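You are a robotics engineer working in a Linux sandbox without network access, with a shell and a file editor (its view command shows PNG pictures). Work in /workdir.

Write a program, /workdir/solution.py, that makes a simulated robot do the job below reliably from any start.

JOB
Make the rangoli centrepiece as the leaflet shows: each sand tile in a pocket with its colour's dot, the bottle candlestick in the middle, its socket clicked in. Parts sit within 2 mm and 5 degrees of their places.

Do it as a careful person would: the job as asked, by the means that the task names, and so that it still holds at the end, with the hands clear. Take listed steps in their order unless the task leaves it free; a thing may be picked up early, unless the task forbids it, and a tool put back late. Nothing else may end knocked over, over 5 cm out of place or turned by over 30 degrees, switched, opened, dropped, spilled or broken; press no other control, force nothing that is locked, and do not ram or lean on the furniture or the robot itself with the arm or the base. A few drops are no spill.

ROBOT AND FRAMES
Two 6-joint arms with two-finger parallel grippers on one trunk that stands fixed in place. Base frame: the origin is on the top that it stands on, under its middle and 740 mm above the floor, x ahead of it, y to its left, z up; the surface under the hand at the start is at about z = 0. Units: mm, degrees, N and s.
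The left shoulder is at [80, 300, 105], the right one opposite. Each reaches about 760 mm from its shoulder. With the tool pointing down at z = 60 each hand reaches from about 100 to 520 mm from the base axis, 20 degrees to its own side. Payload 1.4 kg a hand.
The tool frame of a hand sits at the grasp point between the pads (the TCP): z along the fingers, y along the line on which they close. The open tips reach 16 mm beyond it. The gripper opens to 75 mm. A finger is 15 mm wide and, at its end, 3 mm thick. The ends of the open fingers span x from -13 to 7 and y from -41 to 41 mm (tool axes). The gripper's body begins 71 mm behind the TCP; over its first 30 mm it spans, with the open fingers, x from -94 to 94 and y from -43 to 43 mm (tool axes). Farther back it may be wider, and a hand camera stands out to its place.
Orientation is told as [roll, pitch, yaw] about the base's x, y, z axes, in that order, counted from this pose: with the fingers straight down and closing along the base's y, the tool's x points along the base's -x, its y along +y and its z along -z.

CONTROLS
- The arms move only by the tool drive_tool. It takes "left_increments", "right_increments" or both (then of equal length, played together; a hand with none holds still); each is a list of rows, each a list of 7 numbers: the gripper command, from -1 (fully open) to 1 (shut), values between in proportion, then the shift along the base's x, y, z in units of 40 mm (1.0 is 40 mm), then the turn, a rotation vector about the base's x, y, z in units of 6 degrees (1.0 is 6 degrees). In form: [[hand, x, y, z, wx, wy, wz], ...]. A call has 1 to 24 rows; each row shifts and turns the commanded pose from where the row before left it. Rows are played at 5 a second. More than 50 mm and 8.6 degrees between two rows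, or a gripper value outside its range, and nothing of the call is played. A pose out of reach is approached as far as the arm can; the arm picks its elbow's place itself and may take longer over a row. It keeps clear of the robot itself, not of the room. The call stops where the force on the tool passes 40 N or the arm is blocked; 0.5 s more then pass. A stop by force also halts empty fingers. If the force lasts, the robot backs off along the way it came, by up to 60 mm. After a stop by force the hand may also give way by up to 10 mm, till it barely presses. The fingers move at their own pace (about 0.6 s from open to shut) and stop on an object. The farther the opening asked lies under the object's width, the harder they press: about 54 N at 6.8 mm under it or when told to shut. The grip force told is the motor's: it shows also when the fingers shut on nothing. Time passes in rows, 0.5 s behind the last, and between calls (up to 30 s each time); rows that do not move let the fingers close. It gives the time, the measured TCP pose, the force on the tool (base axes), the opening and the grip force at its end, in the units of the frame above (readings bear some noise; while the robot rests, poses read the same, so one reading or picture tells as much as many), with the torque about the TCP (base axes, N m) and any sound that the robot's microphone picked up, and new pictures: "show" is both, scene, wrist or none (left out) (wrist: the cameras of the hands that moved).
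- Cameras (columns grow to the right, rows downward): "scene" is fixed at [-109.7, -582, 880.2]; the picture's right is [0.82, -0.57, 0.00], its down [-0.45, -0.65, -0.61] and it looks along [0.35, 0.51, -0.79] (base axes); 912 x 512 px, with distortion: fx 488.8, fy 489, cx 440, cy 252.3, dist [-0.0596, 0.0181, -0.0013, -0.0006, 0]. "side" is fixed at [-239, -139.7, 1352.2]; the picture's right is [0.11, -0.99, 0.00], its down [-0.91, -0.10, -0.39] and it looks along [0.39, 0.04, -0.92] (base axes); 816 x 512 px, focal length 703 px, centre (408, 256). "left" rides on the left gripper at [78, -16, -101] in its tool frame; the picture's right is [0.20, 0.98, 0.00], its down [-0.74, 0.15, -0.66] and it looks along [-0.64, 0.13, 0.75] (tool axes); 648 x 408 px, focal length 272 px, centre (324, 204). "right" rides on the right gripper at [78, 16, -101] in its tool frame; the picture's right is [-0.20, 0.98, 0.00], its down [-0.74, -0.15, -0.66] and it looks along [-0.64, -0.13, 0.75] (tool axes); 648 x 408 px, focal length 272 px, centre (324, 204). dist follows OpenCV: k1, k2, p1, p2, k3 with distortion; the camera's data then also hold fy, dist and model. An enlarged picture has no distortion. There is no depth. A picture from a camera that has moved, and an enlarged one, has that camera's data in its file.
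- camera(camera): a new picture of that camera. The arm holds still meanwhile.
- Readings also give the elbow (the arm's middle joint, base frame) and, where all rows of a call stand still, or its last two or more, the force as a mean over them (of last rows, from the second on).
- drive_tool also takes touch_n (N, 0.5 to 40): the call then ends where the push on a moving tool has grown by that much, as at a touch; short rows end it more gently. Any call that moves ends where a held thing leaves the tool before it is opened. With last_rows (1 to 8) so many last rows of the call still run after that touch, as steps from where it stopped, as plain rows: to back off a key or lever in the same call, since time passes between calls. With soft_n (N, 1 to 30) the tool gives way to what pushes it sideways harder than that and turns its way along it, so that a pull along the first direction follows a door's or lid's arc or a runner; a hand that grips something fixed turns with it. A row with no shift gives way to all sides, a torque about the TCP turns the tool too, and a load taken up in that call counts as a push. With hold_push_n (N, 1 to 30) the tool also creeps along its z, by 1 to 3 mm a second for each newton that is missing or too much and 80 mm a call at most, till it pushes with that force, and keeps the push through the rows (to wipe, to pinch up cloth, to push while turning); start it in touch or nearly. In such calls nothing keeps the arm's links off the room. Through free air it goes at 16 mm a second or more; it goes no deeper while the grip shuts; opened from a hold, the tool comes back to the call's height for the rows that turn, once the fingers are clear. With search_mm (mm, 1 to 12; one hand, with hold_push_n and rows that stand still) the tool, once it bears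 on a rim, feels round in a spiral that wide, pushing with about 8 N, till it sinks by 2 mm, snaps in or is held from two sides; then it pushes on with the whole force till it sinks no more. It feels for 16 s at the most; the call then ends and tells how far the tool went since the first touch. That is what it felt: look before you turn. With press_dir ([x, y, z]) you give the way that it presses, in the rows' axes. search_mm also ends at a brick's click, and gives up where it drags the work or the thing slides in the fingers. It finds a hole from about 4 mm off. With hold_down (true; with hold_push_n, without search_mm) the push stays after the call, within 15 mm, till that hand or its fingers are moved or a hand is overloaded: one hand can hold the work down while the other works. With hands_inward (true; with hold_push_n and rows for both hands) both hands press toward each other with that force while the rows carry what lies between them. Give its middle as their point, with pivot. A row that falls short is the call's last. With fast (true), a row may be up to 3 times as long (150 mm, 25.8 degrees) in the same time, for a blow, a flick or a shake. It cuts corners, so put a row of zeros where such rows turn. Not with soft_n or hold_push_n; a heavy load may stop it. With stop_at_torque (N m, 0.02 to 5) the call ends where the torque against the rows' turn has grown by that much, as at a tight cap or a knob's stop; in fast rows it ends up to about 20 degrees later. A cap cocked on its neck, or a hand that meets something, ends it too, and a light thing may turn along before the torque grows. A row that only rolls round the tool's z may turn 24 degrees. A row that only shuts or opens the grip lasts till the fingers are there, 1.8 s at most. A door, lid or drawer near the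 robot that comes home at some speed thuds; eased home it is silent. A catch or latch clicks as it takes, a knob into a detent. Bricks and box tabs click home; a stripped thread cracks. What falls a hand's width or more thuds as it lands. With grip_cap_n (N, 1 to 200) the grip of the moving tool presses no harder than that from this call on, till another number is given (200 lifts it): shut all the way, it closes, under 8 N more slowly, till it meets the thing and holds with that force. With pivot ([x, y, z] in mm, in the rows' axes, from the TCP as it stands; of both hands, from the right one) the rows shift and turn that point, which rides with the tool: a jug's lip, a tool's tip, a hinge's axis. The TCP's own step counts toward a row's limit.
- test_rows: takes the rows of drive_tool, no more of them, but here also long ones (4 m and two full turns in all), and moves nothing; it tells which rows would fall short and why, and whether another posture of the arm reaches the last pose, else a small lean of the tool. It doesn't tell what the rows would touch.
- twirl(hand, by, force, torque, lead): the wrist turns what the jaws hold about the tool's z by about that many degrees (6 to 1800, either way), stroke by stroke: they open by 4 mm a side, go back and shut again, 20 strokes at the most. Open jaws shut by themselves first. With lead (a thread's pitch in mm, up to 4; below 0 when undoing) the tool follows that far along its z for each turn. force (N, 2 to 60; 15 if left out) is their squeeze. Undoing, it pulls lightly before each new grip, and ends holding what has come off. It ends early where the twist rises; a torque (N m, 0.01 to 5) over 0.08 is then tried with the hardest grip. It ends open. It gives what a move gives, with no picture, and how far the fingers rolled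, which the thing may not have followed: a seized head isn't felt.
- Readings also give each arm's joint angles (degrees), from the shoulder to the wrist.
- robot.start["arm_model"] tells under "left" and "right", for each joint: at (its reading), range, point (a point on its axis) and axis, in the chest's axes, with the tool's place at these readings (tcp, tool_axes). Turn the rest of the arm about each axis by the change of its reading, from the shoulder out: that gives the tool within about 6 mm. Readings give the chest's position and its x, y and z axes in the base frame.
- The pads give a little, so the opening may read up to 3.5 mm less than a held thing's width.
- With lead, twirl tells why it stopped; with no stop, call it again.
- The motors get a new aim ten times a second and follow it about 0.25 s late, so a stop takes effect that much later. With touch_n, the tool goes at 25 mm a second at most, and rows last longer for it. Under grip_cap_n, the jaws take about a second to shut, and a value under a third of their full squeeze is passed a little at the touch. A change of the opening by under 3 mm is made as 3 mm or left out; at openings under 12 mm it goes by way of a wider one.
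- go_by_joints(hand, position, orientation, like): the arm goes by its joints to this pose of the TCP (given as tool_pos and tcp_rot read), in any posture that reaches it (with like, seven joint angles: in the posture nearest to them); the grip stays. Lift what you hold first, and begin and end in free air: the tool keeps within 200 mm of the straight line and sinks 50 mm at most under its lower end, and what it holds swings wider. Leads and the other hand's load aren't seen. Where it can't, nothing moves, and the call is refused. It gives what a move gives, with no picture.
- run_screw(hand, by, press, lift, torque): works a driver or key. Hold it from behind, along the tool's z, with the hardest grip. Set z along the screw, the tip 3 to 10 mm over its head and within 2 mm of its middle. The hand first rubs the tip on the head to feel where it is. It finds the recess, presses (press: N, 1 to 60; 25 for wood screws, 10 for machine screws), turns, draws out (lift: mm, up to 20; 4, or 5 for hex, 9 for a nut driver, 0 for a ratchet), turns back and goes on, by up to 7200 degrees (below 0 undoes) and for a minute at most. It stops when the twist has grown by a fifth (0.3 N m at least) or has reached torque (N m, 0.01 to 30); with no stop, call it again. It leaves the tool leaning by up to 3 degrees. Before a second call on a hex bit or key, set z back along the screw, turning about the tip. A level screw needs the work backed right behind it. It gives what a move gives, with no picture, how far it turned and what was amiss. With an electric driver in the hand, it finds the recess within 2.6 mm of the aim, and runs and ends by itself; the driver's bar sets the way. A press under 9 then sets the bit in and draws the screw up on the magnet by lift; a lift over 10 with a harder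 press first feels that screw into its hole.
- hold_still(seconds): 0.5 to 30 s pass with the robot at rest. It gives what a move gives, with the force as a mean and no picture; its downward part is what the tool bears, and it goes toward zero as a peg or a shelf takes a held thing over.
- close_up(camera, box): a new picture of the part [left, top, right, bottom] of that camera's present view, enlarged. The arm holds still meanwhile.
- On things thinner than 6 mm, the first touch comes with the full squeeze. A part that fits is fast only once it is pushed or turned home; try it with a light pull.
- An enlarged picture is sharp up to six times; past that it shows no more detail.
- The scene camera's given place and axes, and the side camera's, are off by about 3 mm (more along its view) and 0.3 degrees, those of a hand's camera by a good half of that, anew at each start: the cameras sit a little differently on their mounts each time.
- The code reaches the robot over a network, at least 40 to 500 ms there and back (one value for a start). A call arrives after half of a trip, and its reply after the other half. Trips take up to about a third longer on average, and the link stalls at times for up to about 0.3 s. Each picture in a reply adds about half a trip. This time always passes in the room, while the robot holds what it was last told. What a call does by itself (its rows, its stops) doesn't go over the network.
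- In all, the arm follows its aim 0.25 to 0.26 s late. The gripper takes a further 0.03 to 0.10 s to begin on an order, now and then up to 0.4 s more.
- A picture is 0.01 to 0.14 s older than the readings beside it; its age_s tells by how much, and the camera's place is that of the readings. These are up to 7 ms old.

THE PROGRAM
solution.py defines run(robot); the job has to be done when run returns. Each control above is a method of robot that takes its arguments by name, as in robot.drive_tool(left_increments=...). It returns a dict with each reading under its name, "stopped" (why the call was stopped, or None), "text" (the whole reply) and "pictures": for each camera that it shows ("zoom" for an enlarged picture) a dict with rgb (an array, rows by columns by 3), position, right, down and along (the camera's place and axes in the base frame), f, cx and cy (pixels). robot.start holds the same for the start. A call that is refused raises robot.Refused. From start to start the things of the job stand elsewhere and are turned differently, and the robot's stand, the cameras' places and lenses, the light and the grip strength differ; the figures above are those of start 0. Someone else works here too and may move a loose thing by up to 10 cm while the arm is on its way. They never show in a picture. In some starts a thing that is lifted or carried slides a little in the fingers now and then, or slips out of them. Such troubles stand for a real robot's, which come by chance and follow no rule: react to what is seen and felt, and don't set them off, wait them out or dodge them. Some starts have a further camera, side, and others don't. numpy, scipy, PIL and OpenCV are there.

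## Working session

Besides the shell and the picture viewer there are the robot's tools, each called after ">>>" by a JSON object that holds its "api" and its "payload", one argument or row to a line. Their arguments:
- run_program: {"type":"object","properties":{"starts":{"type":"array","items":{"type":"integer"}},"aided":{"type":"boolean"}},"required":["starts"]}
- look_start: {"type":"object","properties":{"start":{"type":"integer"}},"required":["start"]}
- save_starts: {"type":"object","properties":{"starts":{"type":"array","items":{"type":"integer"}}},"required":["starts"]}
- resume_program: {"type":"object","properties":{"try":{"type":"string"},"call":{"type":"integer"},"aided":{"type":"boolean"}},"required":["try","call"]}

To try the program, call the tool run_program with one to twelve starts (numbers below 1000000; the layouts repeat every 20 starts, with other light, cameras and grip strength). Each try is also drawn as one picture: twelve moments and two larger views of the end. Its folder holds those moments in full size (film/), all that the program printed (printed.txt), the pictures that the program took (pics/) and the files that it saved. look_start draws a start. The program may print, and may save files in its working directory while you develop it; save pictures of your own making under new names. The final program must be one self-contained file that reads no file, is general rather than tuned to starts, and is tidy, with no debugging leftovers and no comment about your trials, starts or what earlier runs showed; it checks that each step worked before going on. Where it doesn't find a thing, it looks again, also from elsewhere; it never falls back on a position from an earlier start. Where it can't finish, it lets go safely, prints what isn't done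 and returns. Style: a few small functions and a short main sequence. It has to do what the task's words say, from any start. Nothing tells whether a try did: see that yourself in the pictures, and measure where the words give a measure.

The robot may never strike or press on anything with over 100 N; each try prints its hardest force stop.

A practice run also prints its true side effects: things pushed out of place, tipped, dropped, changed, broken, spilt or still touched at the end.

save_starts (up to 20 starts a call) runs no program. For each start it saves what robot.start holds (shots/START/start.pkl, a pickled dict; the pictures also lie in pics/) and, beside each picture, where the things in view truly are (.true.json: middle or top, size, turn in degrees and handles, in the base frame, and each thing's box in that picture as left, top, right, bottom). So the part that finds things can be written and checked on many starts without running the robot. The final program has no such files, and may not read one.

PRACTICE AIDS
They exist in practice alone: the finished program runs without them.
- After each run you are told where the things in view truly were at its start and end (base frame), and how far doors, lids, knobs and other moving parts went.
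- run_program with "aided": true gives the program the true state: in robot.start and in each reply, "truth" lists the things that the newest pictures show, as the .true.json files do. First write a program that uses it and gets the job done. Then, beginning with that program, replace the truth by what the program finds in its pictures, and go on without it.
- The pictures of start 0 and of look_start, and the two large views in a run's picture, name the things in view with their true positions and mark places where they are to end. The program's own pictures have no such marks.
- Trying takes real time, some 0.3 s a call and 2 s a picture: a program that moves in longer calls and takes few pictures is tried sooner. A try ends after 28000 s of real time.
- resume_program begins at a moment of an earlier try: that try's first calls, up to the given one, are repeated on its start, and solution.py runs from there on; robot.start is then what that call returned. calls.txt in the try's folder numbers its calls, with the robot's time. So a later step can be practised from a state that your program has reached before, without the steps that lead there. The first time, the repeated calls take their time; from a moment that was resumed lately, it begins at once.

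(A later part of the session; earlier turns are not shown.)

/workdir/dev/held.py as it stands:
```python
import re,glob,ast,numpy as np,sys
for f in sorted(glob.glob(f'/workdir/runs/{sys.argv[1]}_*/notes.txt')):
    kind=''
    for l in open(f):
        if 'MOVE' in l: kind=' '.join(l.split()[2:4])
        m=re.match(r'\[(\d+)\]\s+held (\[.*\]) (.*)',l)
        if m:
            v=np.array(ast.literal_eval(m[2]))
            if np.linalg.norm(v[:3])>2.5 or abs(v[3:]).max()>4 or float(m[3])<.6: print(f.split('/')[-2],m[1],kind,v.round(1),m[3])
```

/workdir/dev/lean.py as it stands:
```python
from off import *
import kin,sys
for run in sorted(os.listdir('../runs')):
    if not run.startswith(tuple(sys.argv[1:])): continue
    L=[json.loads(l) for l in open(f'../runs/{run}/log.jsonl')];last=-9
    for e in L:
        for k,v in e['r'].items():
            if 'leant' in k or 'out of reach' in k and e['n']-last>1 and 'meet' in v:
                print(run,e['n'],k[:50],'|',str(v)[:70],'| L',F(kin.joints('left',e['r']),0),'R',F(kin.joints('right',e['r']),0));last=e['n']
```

```bash
cd /workdir; awk '/MOVE ring/{f=1} f' runs/026_start30/notes.txt | cut -c1-200 | head -44; echo; grep -B8 -A14 TROUBLE runs/026_start1098/notes.txt | cut -c1-200; cd dev; python lean.py 026 | cut -c1-200;  python held.py 026
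```

```text
[524] MOVE ring right [241, -314, 6] -> home [274, -112, 122] 8.0 0 [-22, 20, 118, 72, -11, 21] [15, -8, 119, 68, -27, 101]
[527]  at [-2.36, -4.25, 1.18, 0.02, -0.03, 0.06] 0.98
[534]  grasp [-0.84, 0.53, 0.0, -0.03, 0.27, -0.13]
[535]  width 43.6
[537]  held [0.35, 0.23, 0.75, 0.01, 0.19, 0.04] 0.97
[540]  held [-0.07, 0.03, 0.06, -0.11, -0.0, -0.12] 0.98
[541]  slate [0.92, -1.62, -0.52, -0.14, -0.0, -0.35]
[542]  bottle [0.1, 0.78, -2.19, 0.54, 0.01, 0.0] 0.6
[545]  over [-0.23, 0.0, 44.99, -0.0, 0.21, 0.01]
[546]  down [-0.03, 4.39, 2.99, 1.98, 0.37, 0.05] [1.8, -1.6, 8.4] 
[547]  down [0.17, 1.59, 1.97, 2.34, 0.37, -0.12] [1.4, -2.9, 8.9] 
[550]  held [0.01, 0.02, -0.02, -0.07, -0.05, -0.02] 0.98
[551]  slate [-0.15, -0.95, -0.19, -0.24, -0.09, -0.12]
[552]  bottle [-0.26, -1.19, 0.08, -0.33, 0.31, -0.0] 0.55
[559]  over [0.18, -0.17, 44.77, 0.04, 0.04, -0.02]
[560]  down [0.76, 2.62, 0.1, 1.25, -0.04, 0.02] [0.1, -0.8, 5.2] 
[565]  seat [1.83, -0.8, 0.19, 1.19, 0.17, 0.04] 0.93 True
[565] MOVE socket right [213, -406, 6] -> home [274, -112, 152] 3.2 5 [-33, -26, 144, 49, 11, 27] [40, -4, 94, 74, 2, 4]
[568]  at [-1.0, -2.29, 1.83, -0.02, -0.02, 0.16] 0.82
[571]  grasp [0.1, 0.06, -0.48, 0.07, -0.04, 0.08]
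[572]  width 24.5
[574]  held [-1.6, 0.01, 0.12, 0.45, 0.2, -0.49] 0.76
[577]  held [-0.05, -0.02, 0.09, 0.06, 0.04, -0.08] 0.77
[578]  slate [1.55, -0.83, 0.16, 0.04, 0.04, -0.36]
[579]  bottle [0.15, -0.22, -0.03, -0.08, 0.28, 0.0] 0.79
[586]  over [0.17, -0.12, 14.49, 0.01, -0.0, 0.05]
[587]  down [0.17, 0.86, -0.32, 0.64, -0.39, 0.16] [0.2, -0.4, 12.5] 
[588]  down [-0.33, 0.36, -1.24, 0.76, -0.56, 0.2] [-0.1, 1.2, 15.8] snap
[593]  seat [0.97, -0.01, -0.42, -0.24, 0.5, -0.03] 0.84 True
[593] MOVE dish right [329, -462, 6] -> home [274, -112, 168] 5.3 5 [-32, 5, 124, 35, 1, -2] [40, -4, 95, 73, 2, 4]
[596]  at [-1.12, -1.16, 2.98, -0.27, -0.14, -0.0] 0.85
[598]  grasp [0.49, 0.22, -0.01, 0.3, 0.36, 0.06]
[599]  width 54.7
[601]  held [-0.71, 0.71, 0.04, 0.06, 0.01, -0.09] 0.76
[605]  held [0.02, 0.04, 0.01, -0.04, 0.1, 0.01] 0.66
[606]  slate [1.56, -0.82, 0.12, 0.1, 0.07, -0.3]
[607]  bottle [0.64, 0.21, -0.21, -0.03, 0.08, 0.0] 0.8
[615]  over [0.74, 0.19, 25.35, -0.22, -0.24, -0.07]
[616]  down [10.59, 9.22, 2.32, 2.17, -2.74, -0.62] [-0.7, -2.1, 8.2] 
[617]  down [7.45, 5.2, 2.07, 2.81, -3.64, -0.32] [0.0, 2.2, 12.4] 
[620]  held [0.21, 0.12, -0.19, 0.19, -0.48, -0.21] 0.21
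[620] TROUBLE the dish cannot be made out in the fingers 
[624]  held [0.38, 0.07, 0.04, 0.08, -0.07, -0.14] 0.18
[627]  over [-0.14, -0.74, 7.25, -0.29, -0.08, 0.12]

[358]  over [-0.08, 0.45, 8.82, -0.09, 0.03, 0.34]
[359]  down [-0.64, -0.2, -0.84, -0.08, 0.02, 0.08] [1.1, -1.5, 12.5] 
[364]  seat [-0.65, -0.4, 0.17, 0.28, 0.32, 0.15] 0.86 True
[364] MOVE bottle right [364, -248, 6] -> home [232, -19, 14] 2.4 4 [9, 9, 89, 72, -1, -6] [57, 14, 81, 74, -1, -3]
[367]  at [0.49, 0.09, -0.26, -0.07, 0.1, 0.03] 0.79
[369]  grasp [0.56, -0.33, -0.04, 0.08, -0.02, -0.23]
[370]  width 24.8
[372]  held [0.36, 0.24, -0.21, -0.37, 0.08, 0.29] 0.83
[374] TROUBLE the right arm was stopped: stopped in row 4 (right hand): the held thing left the tool; the commanded pose is now the measured one 
[375] SLIPPED bottle [365, -205, 74] 
[375] search ['bottle'] [365, -205, 74]
[378] search ['bottle'] [359, -205, 74]
[381] MOVE bottle right [360, -253, 6] -> home [232, -19, 14] 2.5 4 [8, 8, 91, 71, 1, 7] [57, 14, 81, 75, 1, 11]
[385]  at [1.55, 0.24, 0.2, 0.04, 0.1, -0.05] 0.81
[387]  grasp [0.25, -0.72, 0.12, 0.05, -0.2, -0.2]
[388]  width 25.1
[390]  held [0.46, -0.09, -0.19, -0.45, -0.11, 0.29] 0.82
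[393]  held [0.16, 0.04, 0.03, -0.06, 0.11, 0.14] 0.84
[394]  slate [1.38, 0.21, -0.16, 0.03, -0.05, -0.09]
[397]  over [-0.78, -0.17, 8.69, -0.03, 0.16, 0.2]
[398]  down [-0.32, -0.36, -0.73, 0.26, -0.11, 0.11] [-0.4, 1.1, 5.8] 
[403]  seat [0.27, -0.52, -0.19, -0.12, 0.19, 0.01] 0.78 True
[403] MOVE ring right [495, -339, 0] -> home [232, -19, 122] 4.5 5 [-6, 30, 90, 39, -2, -6] [57, 3, 97, 59, -1, -3]
026_start1012 439 white diamond [-0.6  0.5  0.2  0.1 -0.5  0.1] 0.48
026_start1036 431 white diamond [-2.7 -0.  -0.5  0.2 -0.6 -0.2] 0.9
026_start1045 480 dish right [-0.5 -6.2  1.  -0.1 -0.1 -0.6] 0.59
026_start1062 595 dish right [-1.  -0.4 -0.4 -0.1  0.6  0.2] 0.27
026_start1065 417 white diamond [-0.9 -0.6 -2.9 -0.1 -0.2 -0.3] 0.82
026_start22 580 dish right [-0.9  0.6  0.1 -0.1  0.3  0.1] 0.24
026_start30 620 dish right [ 0.2  0.1 -0.2  0.2 -0.5 -0.2] 0.21
026_start30 624 dish right [ 0.4  0.1  0.   0.1 -0.1 -0.1] 0.18
026_start30 650 dish right [-0.1 -0.   0.1 -0.   0.  -0. ] 0.59
```

```bash
cd /workdir/dev; ls; wc -l p[0-9]_*.py; cat p7_job.py
```

```text
__pycache__
build.py
c1.py
c2.py
cal005.pkl
cal005b.pkl
cal9_4.pkl
cases.pkl
cases.py
ed.py
ends.py
exp1.py
fail_6.pkl
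final.py
guard.pkl
guard2.pkl
hard_017_start12_324.pkl
hard_017_start12_437.pkl
hard_017_start14_376.pkl
hard_017_start14_413.pkl
hard_017_start4_434.pkl
hard_017_start5_365.pkl
held.py
io_.py
kin.py
lean.py
m1.py
m2.py
m3.py
m4.py
m5.py
m6.py
m7.py
m8.py
main.py
mc.py
mc_a.txt
mc_b.txt
mk.py
off.py
old019
old_p6_slide.txt
old_p7.txt
old_p7_slide.txt
opt_survey.py
p1_geom.py
p2_vis.py
p3_parts.py
p4_find.py
p5_arm.py
p6_plan.py
p7_job.py
p9_dev.py
parts2.pkl
press.py
r_a.pkl
r_b.pkl
r_new.pkl
r_old.pkl
refine.py
rel.pkl
res0.py
resume.py
show.py
sim.py
surv.pkl
surv2.pkl
t1.py
t10.py
t11.py
t12.py
t13.py
t14.py
t15.py
t16.py
t17.py
t18.py
t19.py
t2.py
t20.py
t21.py
t22.py
t23.py
t24.py
t25.py
t26.py
t27.py
t28.py
t29.py
t3.py
t30.py
t31.py
t32.py
t33.py
t34.py
t35.py
t36.py
t37.py
t38.py
t39.py
t4.py
t40.py
t41.py
t42.py
t43.py
t44.py
t45.py
t46.py
t47.py
t5.py
t50.py
t51.py
t52.py
t53.py
t54.py
t55.py
t56.py
t6.py
t7.py
t8.py
t9.py
views.pkl
vis.py
wrapper.py
  139 p1_geom.py
  164 p2_vis.py
  187 p3_parts.py
  223 p4_find.py
  156 p5_arm.py
   67 p6_plan.py
  529 p7_job.py
   29 p9_dev.py
 1494 total


# ---------------------------------------------------------------- the bench: what is known, and looking for it

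# Swing, shoulder, elbow, wrist turn and roll of the right arm for a first look over the table.
SURVEY = [(-45, -15, 60, -20, 90), (-10, -30, 90, -20, 90), (25, -15, 60, -20, 90), (60, -10, 60, -20, 90),
          (50, -20, 100, 0, 0), (60, -5, 70, 20, -90), (25, -35, 90, 20, -90), (-10, -5, 70, 20, -90),
          (-45, -30, 90, 20, -90), (-20, -25, 100, 0, 0)]
# Each part of the candlestick: its foot's height over the slate's top, and how far it slides down to get there.
STACK = {"bottle": (-6, 6), "ring": (102, 42), "socket": (132, 12), "dish": (148, 22), "candle": (150, 20)}
# How far a part's pose may be off what is known of it: when it rests, was set in, is held, or has slid in the hold.
RESTING, SET_IN = [3, 3, 1.5, 0.4, 0.4, 4], [1.5, 1.5, 2, 3, 3, 2]
HELD, SLID = [1.2, 0.8, 1.2, 1.2, 2, 2], [5, 1, 4, 1.5, 6, 3]
STEPS = ["petal", "diamond", *STACK]
CANDLESTICK = Shape(CIRCLE, PROFILES["bottle"][:-2] + [(r, z + 138, colour) for r, z, colour in PROFILES["socket"][4:]])
SLATE = prism(circle(0, 0, SLATE_RADIUS), SLATE_TOP)


class Bench:
    """The arms, the slate with its places, the furniture and the parts."""

    def __init__(self, arms):
        self.arms = arms
        self.slate, self.places, self.parts, self.doubts, self.tall = None, [], [], [], []
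        self.fixed = np.maximum(165, np.minimum(2.1 * (MAP_POINTS[..., 0] - 465), 300))

    def solids(self, without=()):
        """The parts, the slate and the taller furniture."""
        return ([(SHAPES[part.kind], part.T) for part in self.parts if not any(part is other for other in without)]
                + ([] if self.slate is None else [(SLATE, self.slate @ pose(z=-SLATE_TOP))]) + self.tall)

    def heights(self, without=()):
        return np.maximum(self.fixed, height_map(self.solids(without)))

    def rim(self, z=0, radius=SLATE_RADIUS):
        return apply(self.slate, np.insert(circle(0, 0, radius), 2, z, axis=1))

    def room_at(self, T, part=None):
        """The room for a hand that takes or sets a part at T; high up on the candlestick, that is not in its way."""
        return Room(self.heights([part] + [p for p in self.parts if p.place and p.kind in STACK and T[2, 3] > 60]))

    def floor(self, point):
        """The height of what a part would stand on there; None off the work area."""
        if norm(point[:2] - self.slate[:2, 3]) < SLATE_RADIUS:
            return SLATE_TOP
        height = np.median(self.fixed[cells(circle(*point[:2], 12))])
        return min(height, TRAY_FLOOR) if height < 20 and self.table[cells(point)] else None

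    def wary_room(self):
        """The room with allowance for the tall parts that may stand anywhere."""
        lost = [SHAPES[kind].height + 15 for kind in ("bottle", "candle") if self.missing(kind) > 0]
        return Room(np.maximum(self.heights(), max(lost, default=0)))

    def travel(self, arm, goal, room=None):
        """Take one arm to these motor angles, with the other one out of the way."""
        room = room or Room(self.heights())
        for other in self.arms:
            if other is not arm and np.abs(other.q - other.rest).max() > 5:
                other.swing(route(other, other.rest, room))
        arm.swing(route(arm, goal, room))

    def aim_at(self, target, arm=None):
        """Bring an arm, by default the nearer one, to where its camera sees the target; gives the arm."""
        arm, room = arm or min(self.arms, key=lambda arm: norm(target - arm_base(arm.hand))), self.wary_room()
        self.travel(arm, viewpoint(arm, target, room), room)
        return arm

    def survey(self):
        room = self.wary_room()
        for arm in self.arms:
            side = SIDE[arm.hand]
            for swing, shoulder, elbow, turn, roll in SURVEY:
                self.travel(arm, np.array([side * swing, shoulder, elbow, 84, side * turn, side * roll]), room)
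                yield arm.look()

    def explore(self):
        """Calibrate on the slate, first from high up and then from nearer, and map the table."""
        for arm in self.arms:
            arm.errors = ERROR_MEAN.copy()
        views, sightings, known = list(self.survey()), [], 0
        for arm in self.arms:
            arm.cast = arm.gain = colour_cast([view for view in views if view.arm is arm])
        for wanted in (4, 5):
            for arm in self.arms:
                for _ in range(wanted):
                    sightings += self.sight_slate(views[known:])
                    known = len(views)
                    if self.slate is None:
                        raise Trouble("the slate was not found")
                    views.append(self.aim_at(self.slate[:3, 3], arm).look(self.rim()))
            self.slate = calibrate(self.arms, sightings, self.slate)
            for view in views:
                view.update()
            self.map_table(views)
            self.places = self.read_places([view for view, _ in sightings])
            self.take_stock(views)
            log('slate', F(between(np.eye(4), self.slate)))
        log('parts', [(p.kind, F(p.T[:3, 3], 0), round(heading(p.T)), round(float(p.score), 2)) for p in self.parts])
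        return self

    def map_table(self, views):
        """Note the furniture and the table's extent; walls may stand along its edges."""
        self.green, self.parts = ever_seen(views, "green"), []
        solids, table = furniture(self.green, views), convex(cv2.erode(self.green, np.ones((15, 15)))) > 0
        self.tall = [solid for solid in solids if solid[0].height > 20]
        self.fixed = np.maximum(height_map(solids), leaflet_heights(views, self.green | (height_map(solids) > 0)))
        self.table = table & (MAP_POINTS[..., 0] > 60) & (MAP_POINTS[..., 0] < 680)
        x, y, _ = MAP_POINTS[table].T
        for arm in self.arms:
            arm.walls = max(x.max(), 680), min(y.min(), -650), max(y.max(), 650)

    def sight_slate(self, views):
        sightings = []
        for view in views:
            S = see_slate([view], self.slate)
            if S is not None:
                self.slate = pose(*S[:2, 3], SLATE_TOP, rz=heading(S)) if self.slate is None else self.slate
                sightings.append((view, inv(view.T) @ S))
        return sightings

    def read_places(self, views):
        """The pockets, each for the colour that its dot shows, and the places of the candlestick's parts."""
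        places = []
        for form, colours, first, radius, dot in [("petal", ("yellow", "red"), 0, 70, 74),
                                                  ("diamond", ("white", "blue"), 30, 95, 95)]:
            turns = range(first, 360, 60)
            dots = apply(self.slate, [(dot * cos(turn), dot * sin(turn), -POCKET_DEPTH) for turn in turns])
            votes = [sum(sample(view.mask(colour), view.pixels(dots)).astype(int) for view in views)
                     for colour in colours]
            places += [SimpleNamespace(kind=f"{colours[k]} {form}", T=pose(rz=turn) @ pose(radius, 0, -POCKET_DEPTH),
                                       slide=POCKET_DEPTH) for turn, k in zip(turns, np.argmax(votes, 0))]
        return places + [SimpleNamespace(kind=kind, T=pose(z=z), slide=slide) for kind, (z, slide) in STACK.items()]

    def missing(self, kind):
        return sum(place.kind == kind for place in self.places) - sum(part.kind == kind for part in self.parts)

    def open_places(self):
        return [place for place in self.places if not any(part.place is place for part in self.parts)]

    def follow_slate(self, S):
        """Take note if the slate, seen at S, has been moved with all that is on it; tells whether it has."""
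        if S is None or norm(between(self.slate, S)[[0, 1, 5]] * [1, 1, 2]) < 8:
            return False
        log('SLATE MOVED', F(between(self.slate, S)))
        self.slate = pose(*S[:2, 3], SLATE_TOP, rz=heading(S))
        for part in self.parts:
            part.T = self.slate @ part.place.T if part.place else part.T
        return True

    def is_gone(self, part, views):
        """Whether the pictures that should show the part show neither its colours nor its edges."""
        others = self.solids([part])
        shares = {view: colour_share(view, part.kind, part.T, others) for view in views}
        views = [view for view in views if shares[view] is not None and view.scale(part.T[:3, 3]) > 1]
        return bool(views) and max(shares[view] for view in views) < 0.15 and fit_edges(
            views, SHAPES[part.kind], part.T, RESTING, 6, others)[1] < 0.5

    def take_stock(self, views):
        """Forget the parts that are gone and add those that are newly seen; tells whether anything has changed."""
        before = self.stock()
        self.follow_slate(see_slate(views[-1:], self.slate))
        for part in [part for part in self.parts if self.is_gone(part, views)]:
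            log('gone', part.kind, F(part.T[:3, 3], 0))
            if part.place:
                part.place = None
            else:
                self.forget(part)
        for kind, colours in KEYS:
            sights = [sight for view in views * (self.missing(kind) > 0)
                      for sight in sightings_of(view, kind, colours, self.floor)]
            for sight in sorted(sights, key=lambda sight: -sight.score):
                if self.missing(kind) > 0 and not self.explained(sight):
                    sight.score = confirm(sight, views, self.tall) * sight.score ** (0.25 * (kind != 'bottle'))
                    (self.parts if sight.score > 0.68 else self.doubts).append(sight)
        return before != self.stock()

    def stock(self):
        return [id(self.slate)] + [(id(part), id(part.place)) for part in self.parts]

    def explained(self, sight):
        return any(explains(part, sight) for part in self.parts)

    def forget(self, part):
        """Strike a part off, and note where to look for it first."""
        self.parts = [other for other in self.parts if other is not part]
        self.doubts += [SimpleNamespace(kind=part.kind, T=pose(*RNG.normal(size=2) * off) @ part.T, score=2 - off / 100)
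                        for off in (0, 30, 60)]

    def search(self):
        """Look round till no part is missing: where one may be, then where the table was hidden, then all over."""
        unseen = (self.green == 0) & (self.heights() == 0) & self.table & (MAP_POINTS[..., 0] < 620)
        for attempt in range(30):
            lost = [kind for kind in SHAPES if self.missing(kind) > 0]
            self.doubts = sorted((doubt for doubt in self.doubts if doubt.kind in lost), key=lambda doubt: doubt.score)
            if not lost:
                return
            if attempt in (12, 24):
                self.take_stock(list(self.survey()))
                continue
            if self.doubts and self.doubts[-1].score > RNG.uniform(0.3, 0.7):
                target = self.doubts.pop().T[:3, 3]
            else:
                target = MAP_POINTS.reshape(-1, 3)[cv2.blur(np.float32(unseen), (15, 15)).argmax()]
            log('search', lost, F(target, 0))
            unseen &= norm(MAP_POINTS - target, axis=2) > 70
            with suppress(Trouble):
                self.take_stock([self.aim_at(np.r_[target[:2], 15]).look()])
        raise Trouble("not found: " + ", ".join(lost))

    def free_spots(self):
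        """Level places on the table or a tray with room for any part."""
        heights, reach = self.heights(), disc(41)
        level = (cv2.dilate(heights, reach) == cv2.erode(heights, reach)) & (
            (heights == TRAY_FLOOR) | (cv2.erode(self.green, reach) > 0))
        return np.c_[MAP_POINTS[level][:, :2], heights[level]][::23]

    def lift(self, part):
        """How far a part has to rise to be clear of what it stands in or on."""
        return LIFT + (STACK[part.kind][1] if part.kind in STACK and part.T[2, 3] > 60 else 0)

    def plan(self, wanted):
        """The best move toward filling one of these places; what lies loose on the slate, or in the way, goes first."""
        def near(parts, T, radius):
            return [[part] for part in parts if norm((part.T - T)[:2, 3]) < radius]

        loose, kinds = [part for part in self.parts if part.place is None], {place.kind for place in wanted}
        due, later = ([part for part in loose if (part.kind in kinds) == now] for now in (True, False))
        later.sort(key=lambda part: norm((part.T - due[0].T)[:2, 3]))
        for parts in near(loose, self.slate, SLATE_RADIUS) + [due] + near(later, due[0].T, 110):
            if options := self.options(parts, parts[0].kind in kinds):
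                return min(options, key=lambda move: move.price + RNG.uniform(0, 0.5))
        raise Trouble(f"no arm can bring the {due[0].kind} to its place")

    def options(self, parts, due):
        """Moves of one of these parts: home if they are due, and to a free spot if that is barred or awkward."""
        places = [place for place in self.open_places() if any(place.kind == part.kind for part in parts)]
        room = self.room_at(self.slate @ places[0].T, parts[0] if len(parts) == 1 else None)
        sets = [(arm, place, holds(arm, place.kind, self.slate @ place.T, room, place.slide + LIFT))
                for place, arm in product(places, self.arms)]
        rooms = [self.room_at(part.T, part) for part in parts]
        for among in (None, range(len(GRASPS[form_of(parts[0].kind)]))):
            takes = [(arm, part, holds(arm, part.kind, part.T, room, self.lift(part), among))
                     for part, room in zip(parts, rooms) for arm in self.arms]
            if any(price < 14 for _, _, take in takes for price, _ in take.values()):
                break
        pairs = [(take, put) for take, put in product(takes, sets)
                 if take[2] and put[2] and take[1].kind == put[1].kind]
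        direct = [move for (arm, part, take), (other, place, put) in pairs if due and arm is other
                  for move in moves(arm, part, take, place, put)]
        return direct if any(move.price < 17 for move in direct) else direct + self.detours(pairs)

    def detours(self, pairs):
        """Moves to a free spot from which one arm or the other can bring the part home."""
        room, spots, options = Room(self.heights()), self.free_spots(), []
        for _ in range(1500 * bool(pairs)):
            (arm, part, take), (other, place, put) = pairs[RNG.integers(len(pairs))]
            ways = norm(spots - part.T[:3, 3], axis=1) + norm(spots - (self.slate @ place.T)[:3, 3], axis=1)
            pick = min(RNG.integers(len(spots), size=8), key=lambda k: ways[k])
            T = pose(*spots[pick], rz=RNG.uniform(0, 360))
            first = moves(arm, part, take, None, holds(arm, part.kind, T, room, LIFT, take))
            then = first and moves(other, part, holds(other, part.kind, T, room, LIFT, put), place, put)
            if then:
                options.append(min(first, key=lambda move: move.price))
                options[-1].price += min(move.price for move in then) + ways[pick] / 100
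            if len(options) > 25:
                break
        return options


# ---------------------------------------------------------------- moving a part

def measure_part(bench, arm, part, wide):
    """Find the part's pose anew from a wide picture and an enlarged one; strike it off if they do not show it."""
    others, shape = bench.solids([part]), SHAPES[part.kind]
    T, share = fit_edges([wide], shape, part.T, RESTING, 7, others)
    if share > 0.35:
        T, share = fit_edges([arm.look(corners_of(part.kind, T))], shape, T, [1.5, 1.5, 1.5, 0.4, 0.4, 2], 3, others)
    log(' at', F(between(part.T, T)), round(share, 2))
    if share < 0.48:
        bench.forget(part)
        raise Trouble(f"the {part.kind} is not where it was")
    part.T = T


def check_seat(bench, arm, part, place):
    """Count the part as placed if it is seen to sit right; the slate in the same picture serves as the mark."""
    wide, others = arm.look(), bench.solids([part])
    S = see_slate([wide], bench.slate)
    goal = (bench.slate if S is None else S) @ place.T
    T, share = fit_edges([arm.look(corners_of(part.kind, goal))], SHAPES[part.kind], goal, SET_IN, 5, others)
    log(' seat', F(between(goal, T)), round(share, 2), S is not None)
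    if share < 0.55 and part.kind in STACK and (colour_share(wide, part.kind, goal, others) or 0) > 0.5:
        T = goal
    elif share < 0.55:
        bench.forget(part)
        raise Trouble(f"the {part.kind} is not seen in its place")
    part.T, rise = T, (corners_of(part.kind, T) - corners_of(part.kind, goal))[:, 2]
    if np.abs(rise).max() > 3.5 or norm((T - goal)[:2, 3]) > 4:
        raise Trouble(f"the {part.kind} does not sit right")
    part.place, part.T = place, bench.slate @ place.T


def measure_load(arm):
    """Find anew how the part sits in the fingers; between the pads it can slide down, and turn about their line."""
    part, shape = arm.load, SHAPES[arm.load.kind]
    view = arm.look(corners_of(part.kind, arm.tool @ part.held))
    view.T, view.tool = inv(view.tool) @ view.T, np.eye(4)
    T, share = fit_edges([view], shape, part.held, HELD, 6)
    for slide in np.arange(0, min(shape.height / 2, 25), 4) if share < 0.6 else ():
        slid = fit_edges([view], shape, part.held @ pose(z=-slide), SLID, 10)[0]
        slid, found = fit_edges([view], shape, slid, HELD, 3)
        T, share = (slid, found - 0.15) if found - 0.15 > share else (T, share)
    log(' held', F(between(part.held, T)), round(share, 2))
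    if share < 0.45:
        raise Trouble(f"the {part.kind} cannot be made out in the fingers")
    part.held = T


def measure_slate(bench, arm):
    """The slate's pose as this camera has it now; once the bottle stands on it, that serves as the mark."""
    S = see_slate([arm.look()], bench.slate)
    log(' slate', S is not None and F(between(bench.slate, S)))
    if bench.follow_slate(S):
        raise Trouble("the slate has been moved")
    stack = {part.kind: part for part in bench.parts if part.place and part.kind in STACK}
    if arm.load.kind in STACK and stack:
        T = (bench.slate if S is None else S) @ stack["bottle"].place.T
        view = arm.look(apply(T @ pose(z=55), prism(circle(0, 0, 27), 115).skin))
        others = bench.solids([stack["bottle"], stack.get("socket")])
        others.append((SHAPES[arm.load.kind], arm.tool @ arm.load.held))
        shape = CANDLESTICK if "socket" in stack else SHAPES["bottle"]
        B, share = fit_edges([view], shape, T, [3, 3, 2, 0.7, 0.7, 0.1], 5, others)
        log(' bottle', F(between(T, B)), round(share, 2))
        S = B @ inv(stack["bottle"].place.T) if share > 0.5 else None
    if S is None:
        raise Trouble(f"the place for the {arm.load.kind} cannot be made out")
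    return S


def let_go(arm, width):
    arm.grip(width + 14)
    arm.load = None
    arm.shift(np.r_[arm.tool[:3, :3] @ STANDOFF[:3, 3], 0, 0, 0])


def approach(bench, move):
    """Bring the hand before the part and measure it: from there, or first from elsewhere if it is hidden from there."""
    arm, part, before = move.arm, move.part, move.grasp.T @ STANDOFF
    arm.opening, part.T = move.grasp.opening, move.start
    eye = apply(part.T @ before, arm.mount[:3, 3])
    screened = hidden(corners_of(part.kind, part.T), eye, triangles_of(bench.tall)).mean() > 0.3
    if screened:
        bench.aim_at(apply(part.T, [0, 0, SHAPES[part.kind].height + 3]), arm)
    else:
        bench.travel(arm, arm.angles(part.T @ before))
    wide = arm.look()
    if bench.take_stock([wide]):
        raise Trouble("something has been moved")
    measure_part(bench, arm, part, wide)
    barred = price_of(arm, move.grasp, part.T, bench.room_at(part.T, part), pose()) == np.inf
    if barred and norm(between(move.start, part.T)) > 3:
        raise Trouble(f"the {part.kind} needs another grasp")
    if screened:
        bench.travel(arm, arm.angles(part.T @ before))


def pick_up(bench, move):
    """Grip the part and lift it."""
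    arm, part, way = move.arm, move.part, move.grasp
    with suppress(Trouble):
        arm.settle(part.T @ way.T @ pose(z=-14), 1.5)
        arm.settle(part.T @ way.T, 0.8)
        log(' grasp', F(between(part.T @ way.T, arm.tool)))
        arm.grip(0)
    bench.forget(part)
    log(' width', arm.width)
    if not (way.width - 5 if way.exact else 17) < arm.width < way.width + (1 if way.exact else 3):
        let_go(arm, max(way.width, arm.width - 10))
        raise Trouble(f"the fingers missed the {part.kind}")
    arm.load, part.held, part.index = part, inv(arm.tool) @ part.T, move.index
    arm.shift([0, 0, bench.lift(part), 0, 0, 0], 6)
    if part.kind in STACK:
        with suppress(Trouble):
            measure_load(arm)
        arm.shift([0, 0, max(0, part.T[2, 3] + bench.lift(part) - (arm.tool @ part.held)[2, 3]), 0, 0, 0], 6)


def press_home(arm, goal):
    """Lower the held part until it bears, the socket until it snaps in; tells whether it is home."""
    def off():
        return between(goal, arm.tool @ arm.load.held)

    def home():
        log(' down', F(off()), arm.reply[arm.hand + '_force'], arm.heard)
        flex = arm.reply[arm.hand + "_force"][2] / 7
        return "snap" in arm.heard if snaps else off()[2] + max(flex, 1.9) < 3.2

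    arm.heard, snaps = "", arm.load.kind == "socket" and goal[2, 3] > 60
    log(' over', F(off()))
    with suppress(Trouble):
        arm.shift([0, 0, -off()[2] - 4, 0, 0, 0], 3)
        for _ in range(8 if snaps else 1):
            if home():
                return True
            arm.shift(np.r_[-0.7 * off()[:2], -2.5, 0, 0, 0])
    return home()


def set_in(bench, move):
    """Bring the held part over its place, line it up and press it home."""
    arm, part = move.arm, move.part
    above = pose(z=move.place.slide + LIFT) @ move.goal
    bench.travel(arm, arm.angles(above @ inv(part.held)))
    for _ in range(4):
        measure_load(arm)
        goal = measure_slate(bench, arm) @ inv(bench.slate) @ move.goal
        arm.settle(pose(z=move.place.slide + 8) @ goal @ inv(part.held), 1.5)
        arm.settle(pose(z=move.place.slide + 3) @ goal @ inv(part.held), 0.6)
        if press_home(arm, goal):
            return release(bench, arm, goal, move.place)
        arm.shift([0, 0, move.place.slide + 8, 0, 0, 0])
        arm.settle(above @ inv(part.held), 2)
    raise Trouble(f"the {part.kind} does not go into its place")


def set_aside(bench, arm, goal):
    """Stand the held part on a free spot."""
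    bench.travel(arm, arm.angles(pose(z=LIFT) @ goal @ inv(arm.load.held)))
    with suppress(Trouble):
        measure_load(arm)
    arm.settle(pose(z=6) @ goal @ inv(arm.load.held), 1.5)
    press_home(arm, goal)
    release(bench, arm, goal, None)


def release(bench, arm, goal, place):
    """Let go and look how the part stands."""
    part = arm.load
    arm.shift([0, 0, 2, 0, 0, 0])
    let_go(arm, arm.width + 1)
    part.T, bench.doubts = goal, []
    bench.parts.append(part)
    if place:
        check_seat(bench, arm, part, place)
    else:
        measure_part(bench, arm, part, arm.look())


def carry_out(bench, move):
    """Make a move; till a part is home, the poses tried count against trying them again."""
    arm, part = move.arm, move.part
    log('MOVE', part.kind, arm.hand, F(move.start[:3, 3], 0), '->', 'home' if move.place else 'aside' if move.grasp.exact else 'rough', F(move.goal[:3, 3], 0), round(move.price, 1), move.index, F(arm.angles(move.start @ move.grasp.T), 0), F(arm.angles(move.goal @ move.grasp.T), 0))
    dump(bench)
    move.arm.tried += [move.start @ move.grasp.T, move.goal @ move.grasp.T]
    approach(bench, move)
    pick_up(bench, move)
    if move.place:
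        set_in(bench, move)
        move.arm.tried = []
    else:
        set_aside(bench, move.arm, move.goal)


def free_hand(bench, arm):
    """After trouble: note a part that has slipped out, or stand the held one on the nearest free spot."""
    part = arm.load
    arm.grip(0)
    if arm.width < 12:
        part.T, arm.load, bench.doubts = arm.tool @ part.held, None, []
        log('SLIPPED', part.kind, F(part.T[:3, 3], 0), arm.heard)
        return bench.forget(part)
    room = Room(bench.heights())
    for spot in sorted(bench.free_spots(), key=lambda spot: norm(spot - arm.tool[:3, 3])):
        for _, goal in holds(arm, part.kind, pose(*spot, rz=RNG.uniform(0, 360)), room, LIFT, [part.index]).values():
            return set_aside(bench, arm, goal)
    let_go(arm, arm.width)


# ---------------------------------------------------------------- the job

MOST_STEPS, MOST_REPEATS = 70, 6


def look_again(bench):
    """Check from another side each part that lies at an open place of its kind."""
    for part, place in product(bench.parts, bench.open_places()):
        if part.place is None and part.kind == place.kind and norm((part.T - bench.slate @ place.T)[:2, 3]) < 8:
            with suppress(Trouble):
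                check_seat(bench, bench.aim_at(middle_of(part)), part, place)


def next_step(bench):
    """Do the next thing that the leaflet asks for; tells whether all is done."""
    for arm in bench.arms:
        if arm.load:
            free_hand(bench, arm)
    bench.search()
    look_again(bench)
    for step in STEPS:
        if places := [place for place in bench.open_places() if place.kind.endswith(step)]:
            bench.search()
            carry_out(bench, bench.plan(places))
            return False
    bench.take_stock([bench.aim_at(point).look(bench.rim()) for point in bench.rim(20, 80)[::12]])
    return not bench.open_places()


def run(robot):
    arms, bench, done, troubles = [Arm(robot, hand) for hand in SIDE], None, False, Counter()
    for arm in arms:
        arm.swing([np.r_[arm.q[0], -15, arm.q[2:]], arm.rest])
    for _ in range(MOST_STEPS):
        try:
            bench = bench or Bench(arms).explore()
            dump(bench)
            done = next_step(bench)
        except Exception as trouble:
            log('TROUBLE', trouble, '' if isinstance(trouble, Trouble) else __import__('traceback').format_exc())
            print("Trouble:", trouble)
            troubles[str(trouble)] += 1
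        if done or max(troubles.values(), default=0) > MOST_REPEATS:
            break
    if not done:
        print("Not done:", ", ".join(place.kind for place in bench.open_places()) if bench else "all of it")
    for arm in arms if bench else ():
        with suppress(Trouble):
            if arm.load:
                free_hand(bench, arm)
            bench.travel(arm, arm.rest)
```

```bash
cd /workdir/dev; cat p5_arm.py; cat show.py
```

```text
# ---------------------------------------------------------------- driving an arm

class Arm:
    """One arm with its gripper and camera. Poses given to it are true ones; its readings are off by its errors."""

    def __init__(self, robot, hand):
        self.robot, self.hand, self.errors = robot, hand, ERROR_MEAN.copy()
        self.cast = self.gain = np.ones(3)
        self.opening, self.play, self.q, self.load, self.heard = 75, 0, None, None, ""
        self.note(robot.start)
        self.mount = inv(self.reading) @ camera_pose(robot.start["pictures"][hand])
        self.rest = np.array([-45 * SIDE[hand], -55, 115, 80, 0, 0])
        self.neighbour = balls(hand, self.rest) * [1, -1, 1, 1]
        self.walls, self.tried = (680, -650, 650), []

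    def note(self, reply):
        roll, pitch, yaw = reply[self.hand + "_tcp_rot"]
        self.reading = pose(*reply[self.hand + "_tool_pos"], rz=yaw) @ pose(ry=pitch) @ pose(rx=roll) @ FINGERS_DOWN
        before, self.q = self.q, joints(self.hand, self.reading)
        if before is not None:
            self.play = np.clip(self.play - (self.q[0] - before[0]) / self.errors[21], -1, 1)
        self.reply, self.width, self.heard = reply, reply[self.hand + "_width"], self.heard + reply.get("heard", "")

    def tool_at(self, q):
        return true_tool(self.hand, self.errors, q, self.play)

    @property
    def tool(self):
        return self.tool_at(self.q)

    def angles(self, T, rounds=3):
        """Motor angles that bring the tool to T."""
        q = joints(self.hand, T)
        for _ in range(rounds if leeway(q) > -8 else 0):
            q = joints(self.hand, links(self.hand, q)[2] @ inv(self.tool_at(q)) @ T)
        return q

    def body(self):
        """Points of the hand and of what it holds, in the tool's axes."""
        if self.load is None:
            return hand_points(self.hand, round(self.opening))
        return np.vstack([hand_points(self.hand, round(self.width)), corners_of(self.load.kind, self.load.held)])

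    def crowding(self, q, room, body):
        """As the room's, at these angles; the walls, the resting other arm and this arm's own links count too."""
        own, (far, right, left) = balls(self.hand, q), self.walls
        x, y, _, radius = own[8:].T
        clearance = min(gap(own[-2:], own[:8]) - 8, gap(own[8:], self.neighbour) - 20,
                        (np.min([far - x, y - right, left - y], 0) - radius).min())
        hits, price = room.crowding(apply(self.tool_at(q), body))
        return hits + max(0, -clearance), price

    def drive(self, aims, rest=2):
        """Pass through these motor poses."""
        steps = [between(a, b) / [40, 40, 40, 6, 6, 6] for a, b in zip([self.reading] + aims, aims)]
        rows = [[1 - self.opening / 37.5, *map(float, step)] for step in steps + [np.zeros(6)] * rest]
        for first in range(0, len(rows), 24):
            self.note(self.robot.drive_tool(**{self.hand + "_increments": rows[first:first + 24]}))
            if self.reply["stopped"]:
                raise Trouble(f"the {self.hand} arm was stopped: {self.reply['stopped']}")

    def shift(self, step, pace=12):
        count = int(max(norm(step[:3]) / pace, norm(step[3:]) / 4)) + 1
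        self.drive([moved(self.reading, np.array(step) * (k + 1) / count) for k in range(count)])

    def way_to(self, T):
        return between(self.reading, links(self.hand, self.angles(T))[2])

    def settle(self, T, within=1.0):
        """Go straight to T and take up what the soft joints leave over."""
        for attempt in range(6):
            step = self.way_to(T)
            if max(norm(step[:3]), norm(step[3:])) < within:
                return
            if attempt > 1 and norm(step[:3]) > 5:
                raise Trouble(f"the {self.hand} arm does not get to its place")
            self.shift(step * (1 if attempt == 0 or norm(step[:3]) > 3 else 0.7))

    def swing(self, corners):
        """Go by the joints through these motor angles."""
        legs = [waypoints(self.hand, a, b, 28, 7.5) for a, b in zip([self.q] + corners, corners)]
        self.drive([links(self.hand, q)[2] for leg in legs for q in leg], rest=5)

    def grip(self, opening):
        self.opening = min(opening, 75)
        self.drive([])

    def look(self, points=None):
        """A picture, enlarged round the points if any are given."""
        if points is None:
            return View(self, self.robot.camera(camera=self.hand)["pictures"][self.hand])
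        lens = self.robot.start["pictures"][self.hand]
        size = np.array(lens["rgb"].shape[1::-1])
        P = apply(inv(self.tool @ self.mount @ pose(*self.errors[15:21])), points)
        pixels = np.clip(P[:, :2] / np.maximum(P[:, 2:], 1) * lens["f"] + [lens["cx"], lens["cy"]], 0, size)
        half = size / 2 * np.clip(((np.ptp(pixels, axis=0) + 24) / size).max(), 0.2, 0.95)
        middle = np.clip((pixels.min(0) + pixels.max(0)) / 2, half, size - half)
        box = np.r_[middle - half, middle + half].tolist()
        return View(self, self.robot.close_up(camera=self.hand, box=box)["pictures"]["zoom"])


def waypoints(hand, a, b, mm, degrees):
    """Joint angles from a to b, at most so far apart at the tool."""
    probes = [links(hand, q)[2] for q in np.linspace(a, b, 8)]
    steps = np.array([between(A, B) for A, B in zip(probes, probes[1:])]) * 7
    count = int(max(norm(steps[:, :3], axis=1).max() / mm, norm(steps[:, 3:], axis=1).max() / degrees)) + 1
    return np.linspace(a, b, count + 1)[1:]


def route(arm, goal, room):
    """Motor angles to pass on a short, clear way to the goal; the shoulder lifts the hand over what stands between."""
    body = arm.body()
    allowed = max(arm.crowding(q, room, body)[0] for q in (arm.q, goal))

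    @cache
    def price(a, b):
        steps = waypoints(arm.hand, a, b, 10, 4)
        hits, near = np.transpose([arm.crowding(q, room, body) for q in steps])
        return len(steps) + 5 * near.sum() + 1000 * hits.sum() if hits.max() <= allowed else np.inf

    def exits(q, fold, scatter):
        folded = np.r_[q[0], (q + fold * (arm.rest - q))[1:]]
        ways = [folded - [0, lift, 0, 0, 0, 0] + RNG.normal(size=6) * scatter for lift in (0, 3, 6, 10, 16, 24, 34)]
        return [tuple(np.clip(way, JOINT_LOW + 1, JOINT_HIGH - 1)) for way in ways]

    best, least = None, np.inf
    for fold, scatter in [(0, 0), (0.3, 0), (0.7, 0)] + [(0, 15)] * 12:
        for way in product([tuple(arm.q)], exits(arm.q, fold, scatter), exits(goal, fold, scatter), [tuple(goal)]):
            cost = price(*way[:2]) + price(*way[2:])
            if cost + len(waypoints(arm.hand, *way[1:3], 10, 4)) < least and cost + price(*way[1:3]) < least:
                best, least = way, cost + price(*way[1:3])
        if least < (3000 if scatter or fold > 0.5 else 1000):
            break
    if best is None:
        raise Trouble(f"there is no clear way for the {arm.hand} arm")
    return [np.array(q) for q in dict.fromkeys(best)][1:]


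def viewpoint(arm, target, room):
    """Motor angles of some clear pose whose camera sees round the target, from near and from above if it can."""
    around = np.insert(circle(*target[:2], 12)[::4], 2, target[2], axis=1)

    def screened(eyes):
        return room.crowding(np.linspace(around, eyes, 60).reshape(-1, 3))[0]

    for far in np.linspace(0, 1, 8000) ** 0.7:
        sight = pose(*target, *RNG.normal(size=2) * (10 + 30 * far)) @ pose(rz=RNG.uniform(0, 360)) @ FINGERS_DOWN
        aside = pose(rx=-RNG.uniform(12, 25), ry=RNG.normal() * 12)
        camera = sight @ pose(z=-RNG.uniform(190, 260 + 500 * far)) @ aside
        q = joints(arm.hand, camera @ inv(arm.mount))
        if (leeway(q) > 4 and arm.crowding(q, room, arm.body()) == (0, 0)
                and screened(camera[:3, 3]) <= screened(around + [0, 0, camera[2, 3] - target[2]]) + 30 * far ** 2):
            return q
    raise Trouble(f"the {arm.hand} camera cannot be brought to see there")
import sys
from off import *
L=load(sys.argv[1]);a,b=map(int,sys.argv[2:4]);ims=[]
for e in L[a:b+1]:
    r=e['r']
    if e['call']=='drive_tool' or e['call']=='hold_still':
        h='left' if 'left_increments' in e['kw'] else 'right'
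        rows=np.array(e['kw'].get(h+'_increments',[[0]*7]))
        print(e['n'],h[0],len(rows),F(rows[:,1:4].sum(0)*40,1),'pos',r[h+'_tool_pos'],'F',r[h+'_force'],'w',r[h+'_width'],r['stopped'] or '',{k:v for k,v in e['kw'].items() if 'incr' not in k} or '',r.get('sound',''))
    for c,f in e['pics'].items():
        im=pic(f)['rgb'];im=cv2.resize(im,(600,round(600*im.shape[0]/im.shape[1])),interpolation=cv2.INTER_AREA);cv2.putText(im,str(e['n']),(5,25),0,.8,(0,255,255),2);ims.append(im)
if ims: save(ims[:12],3)
```

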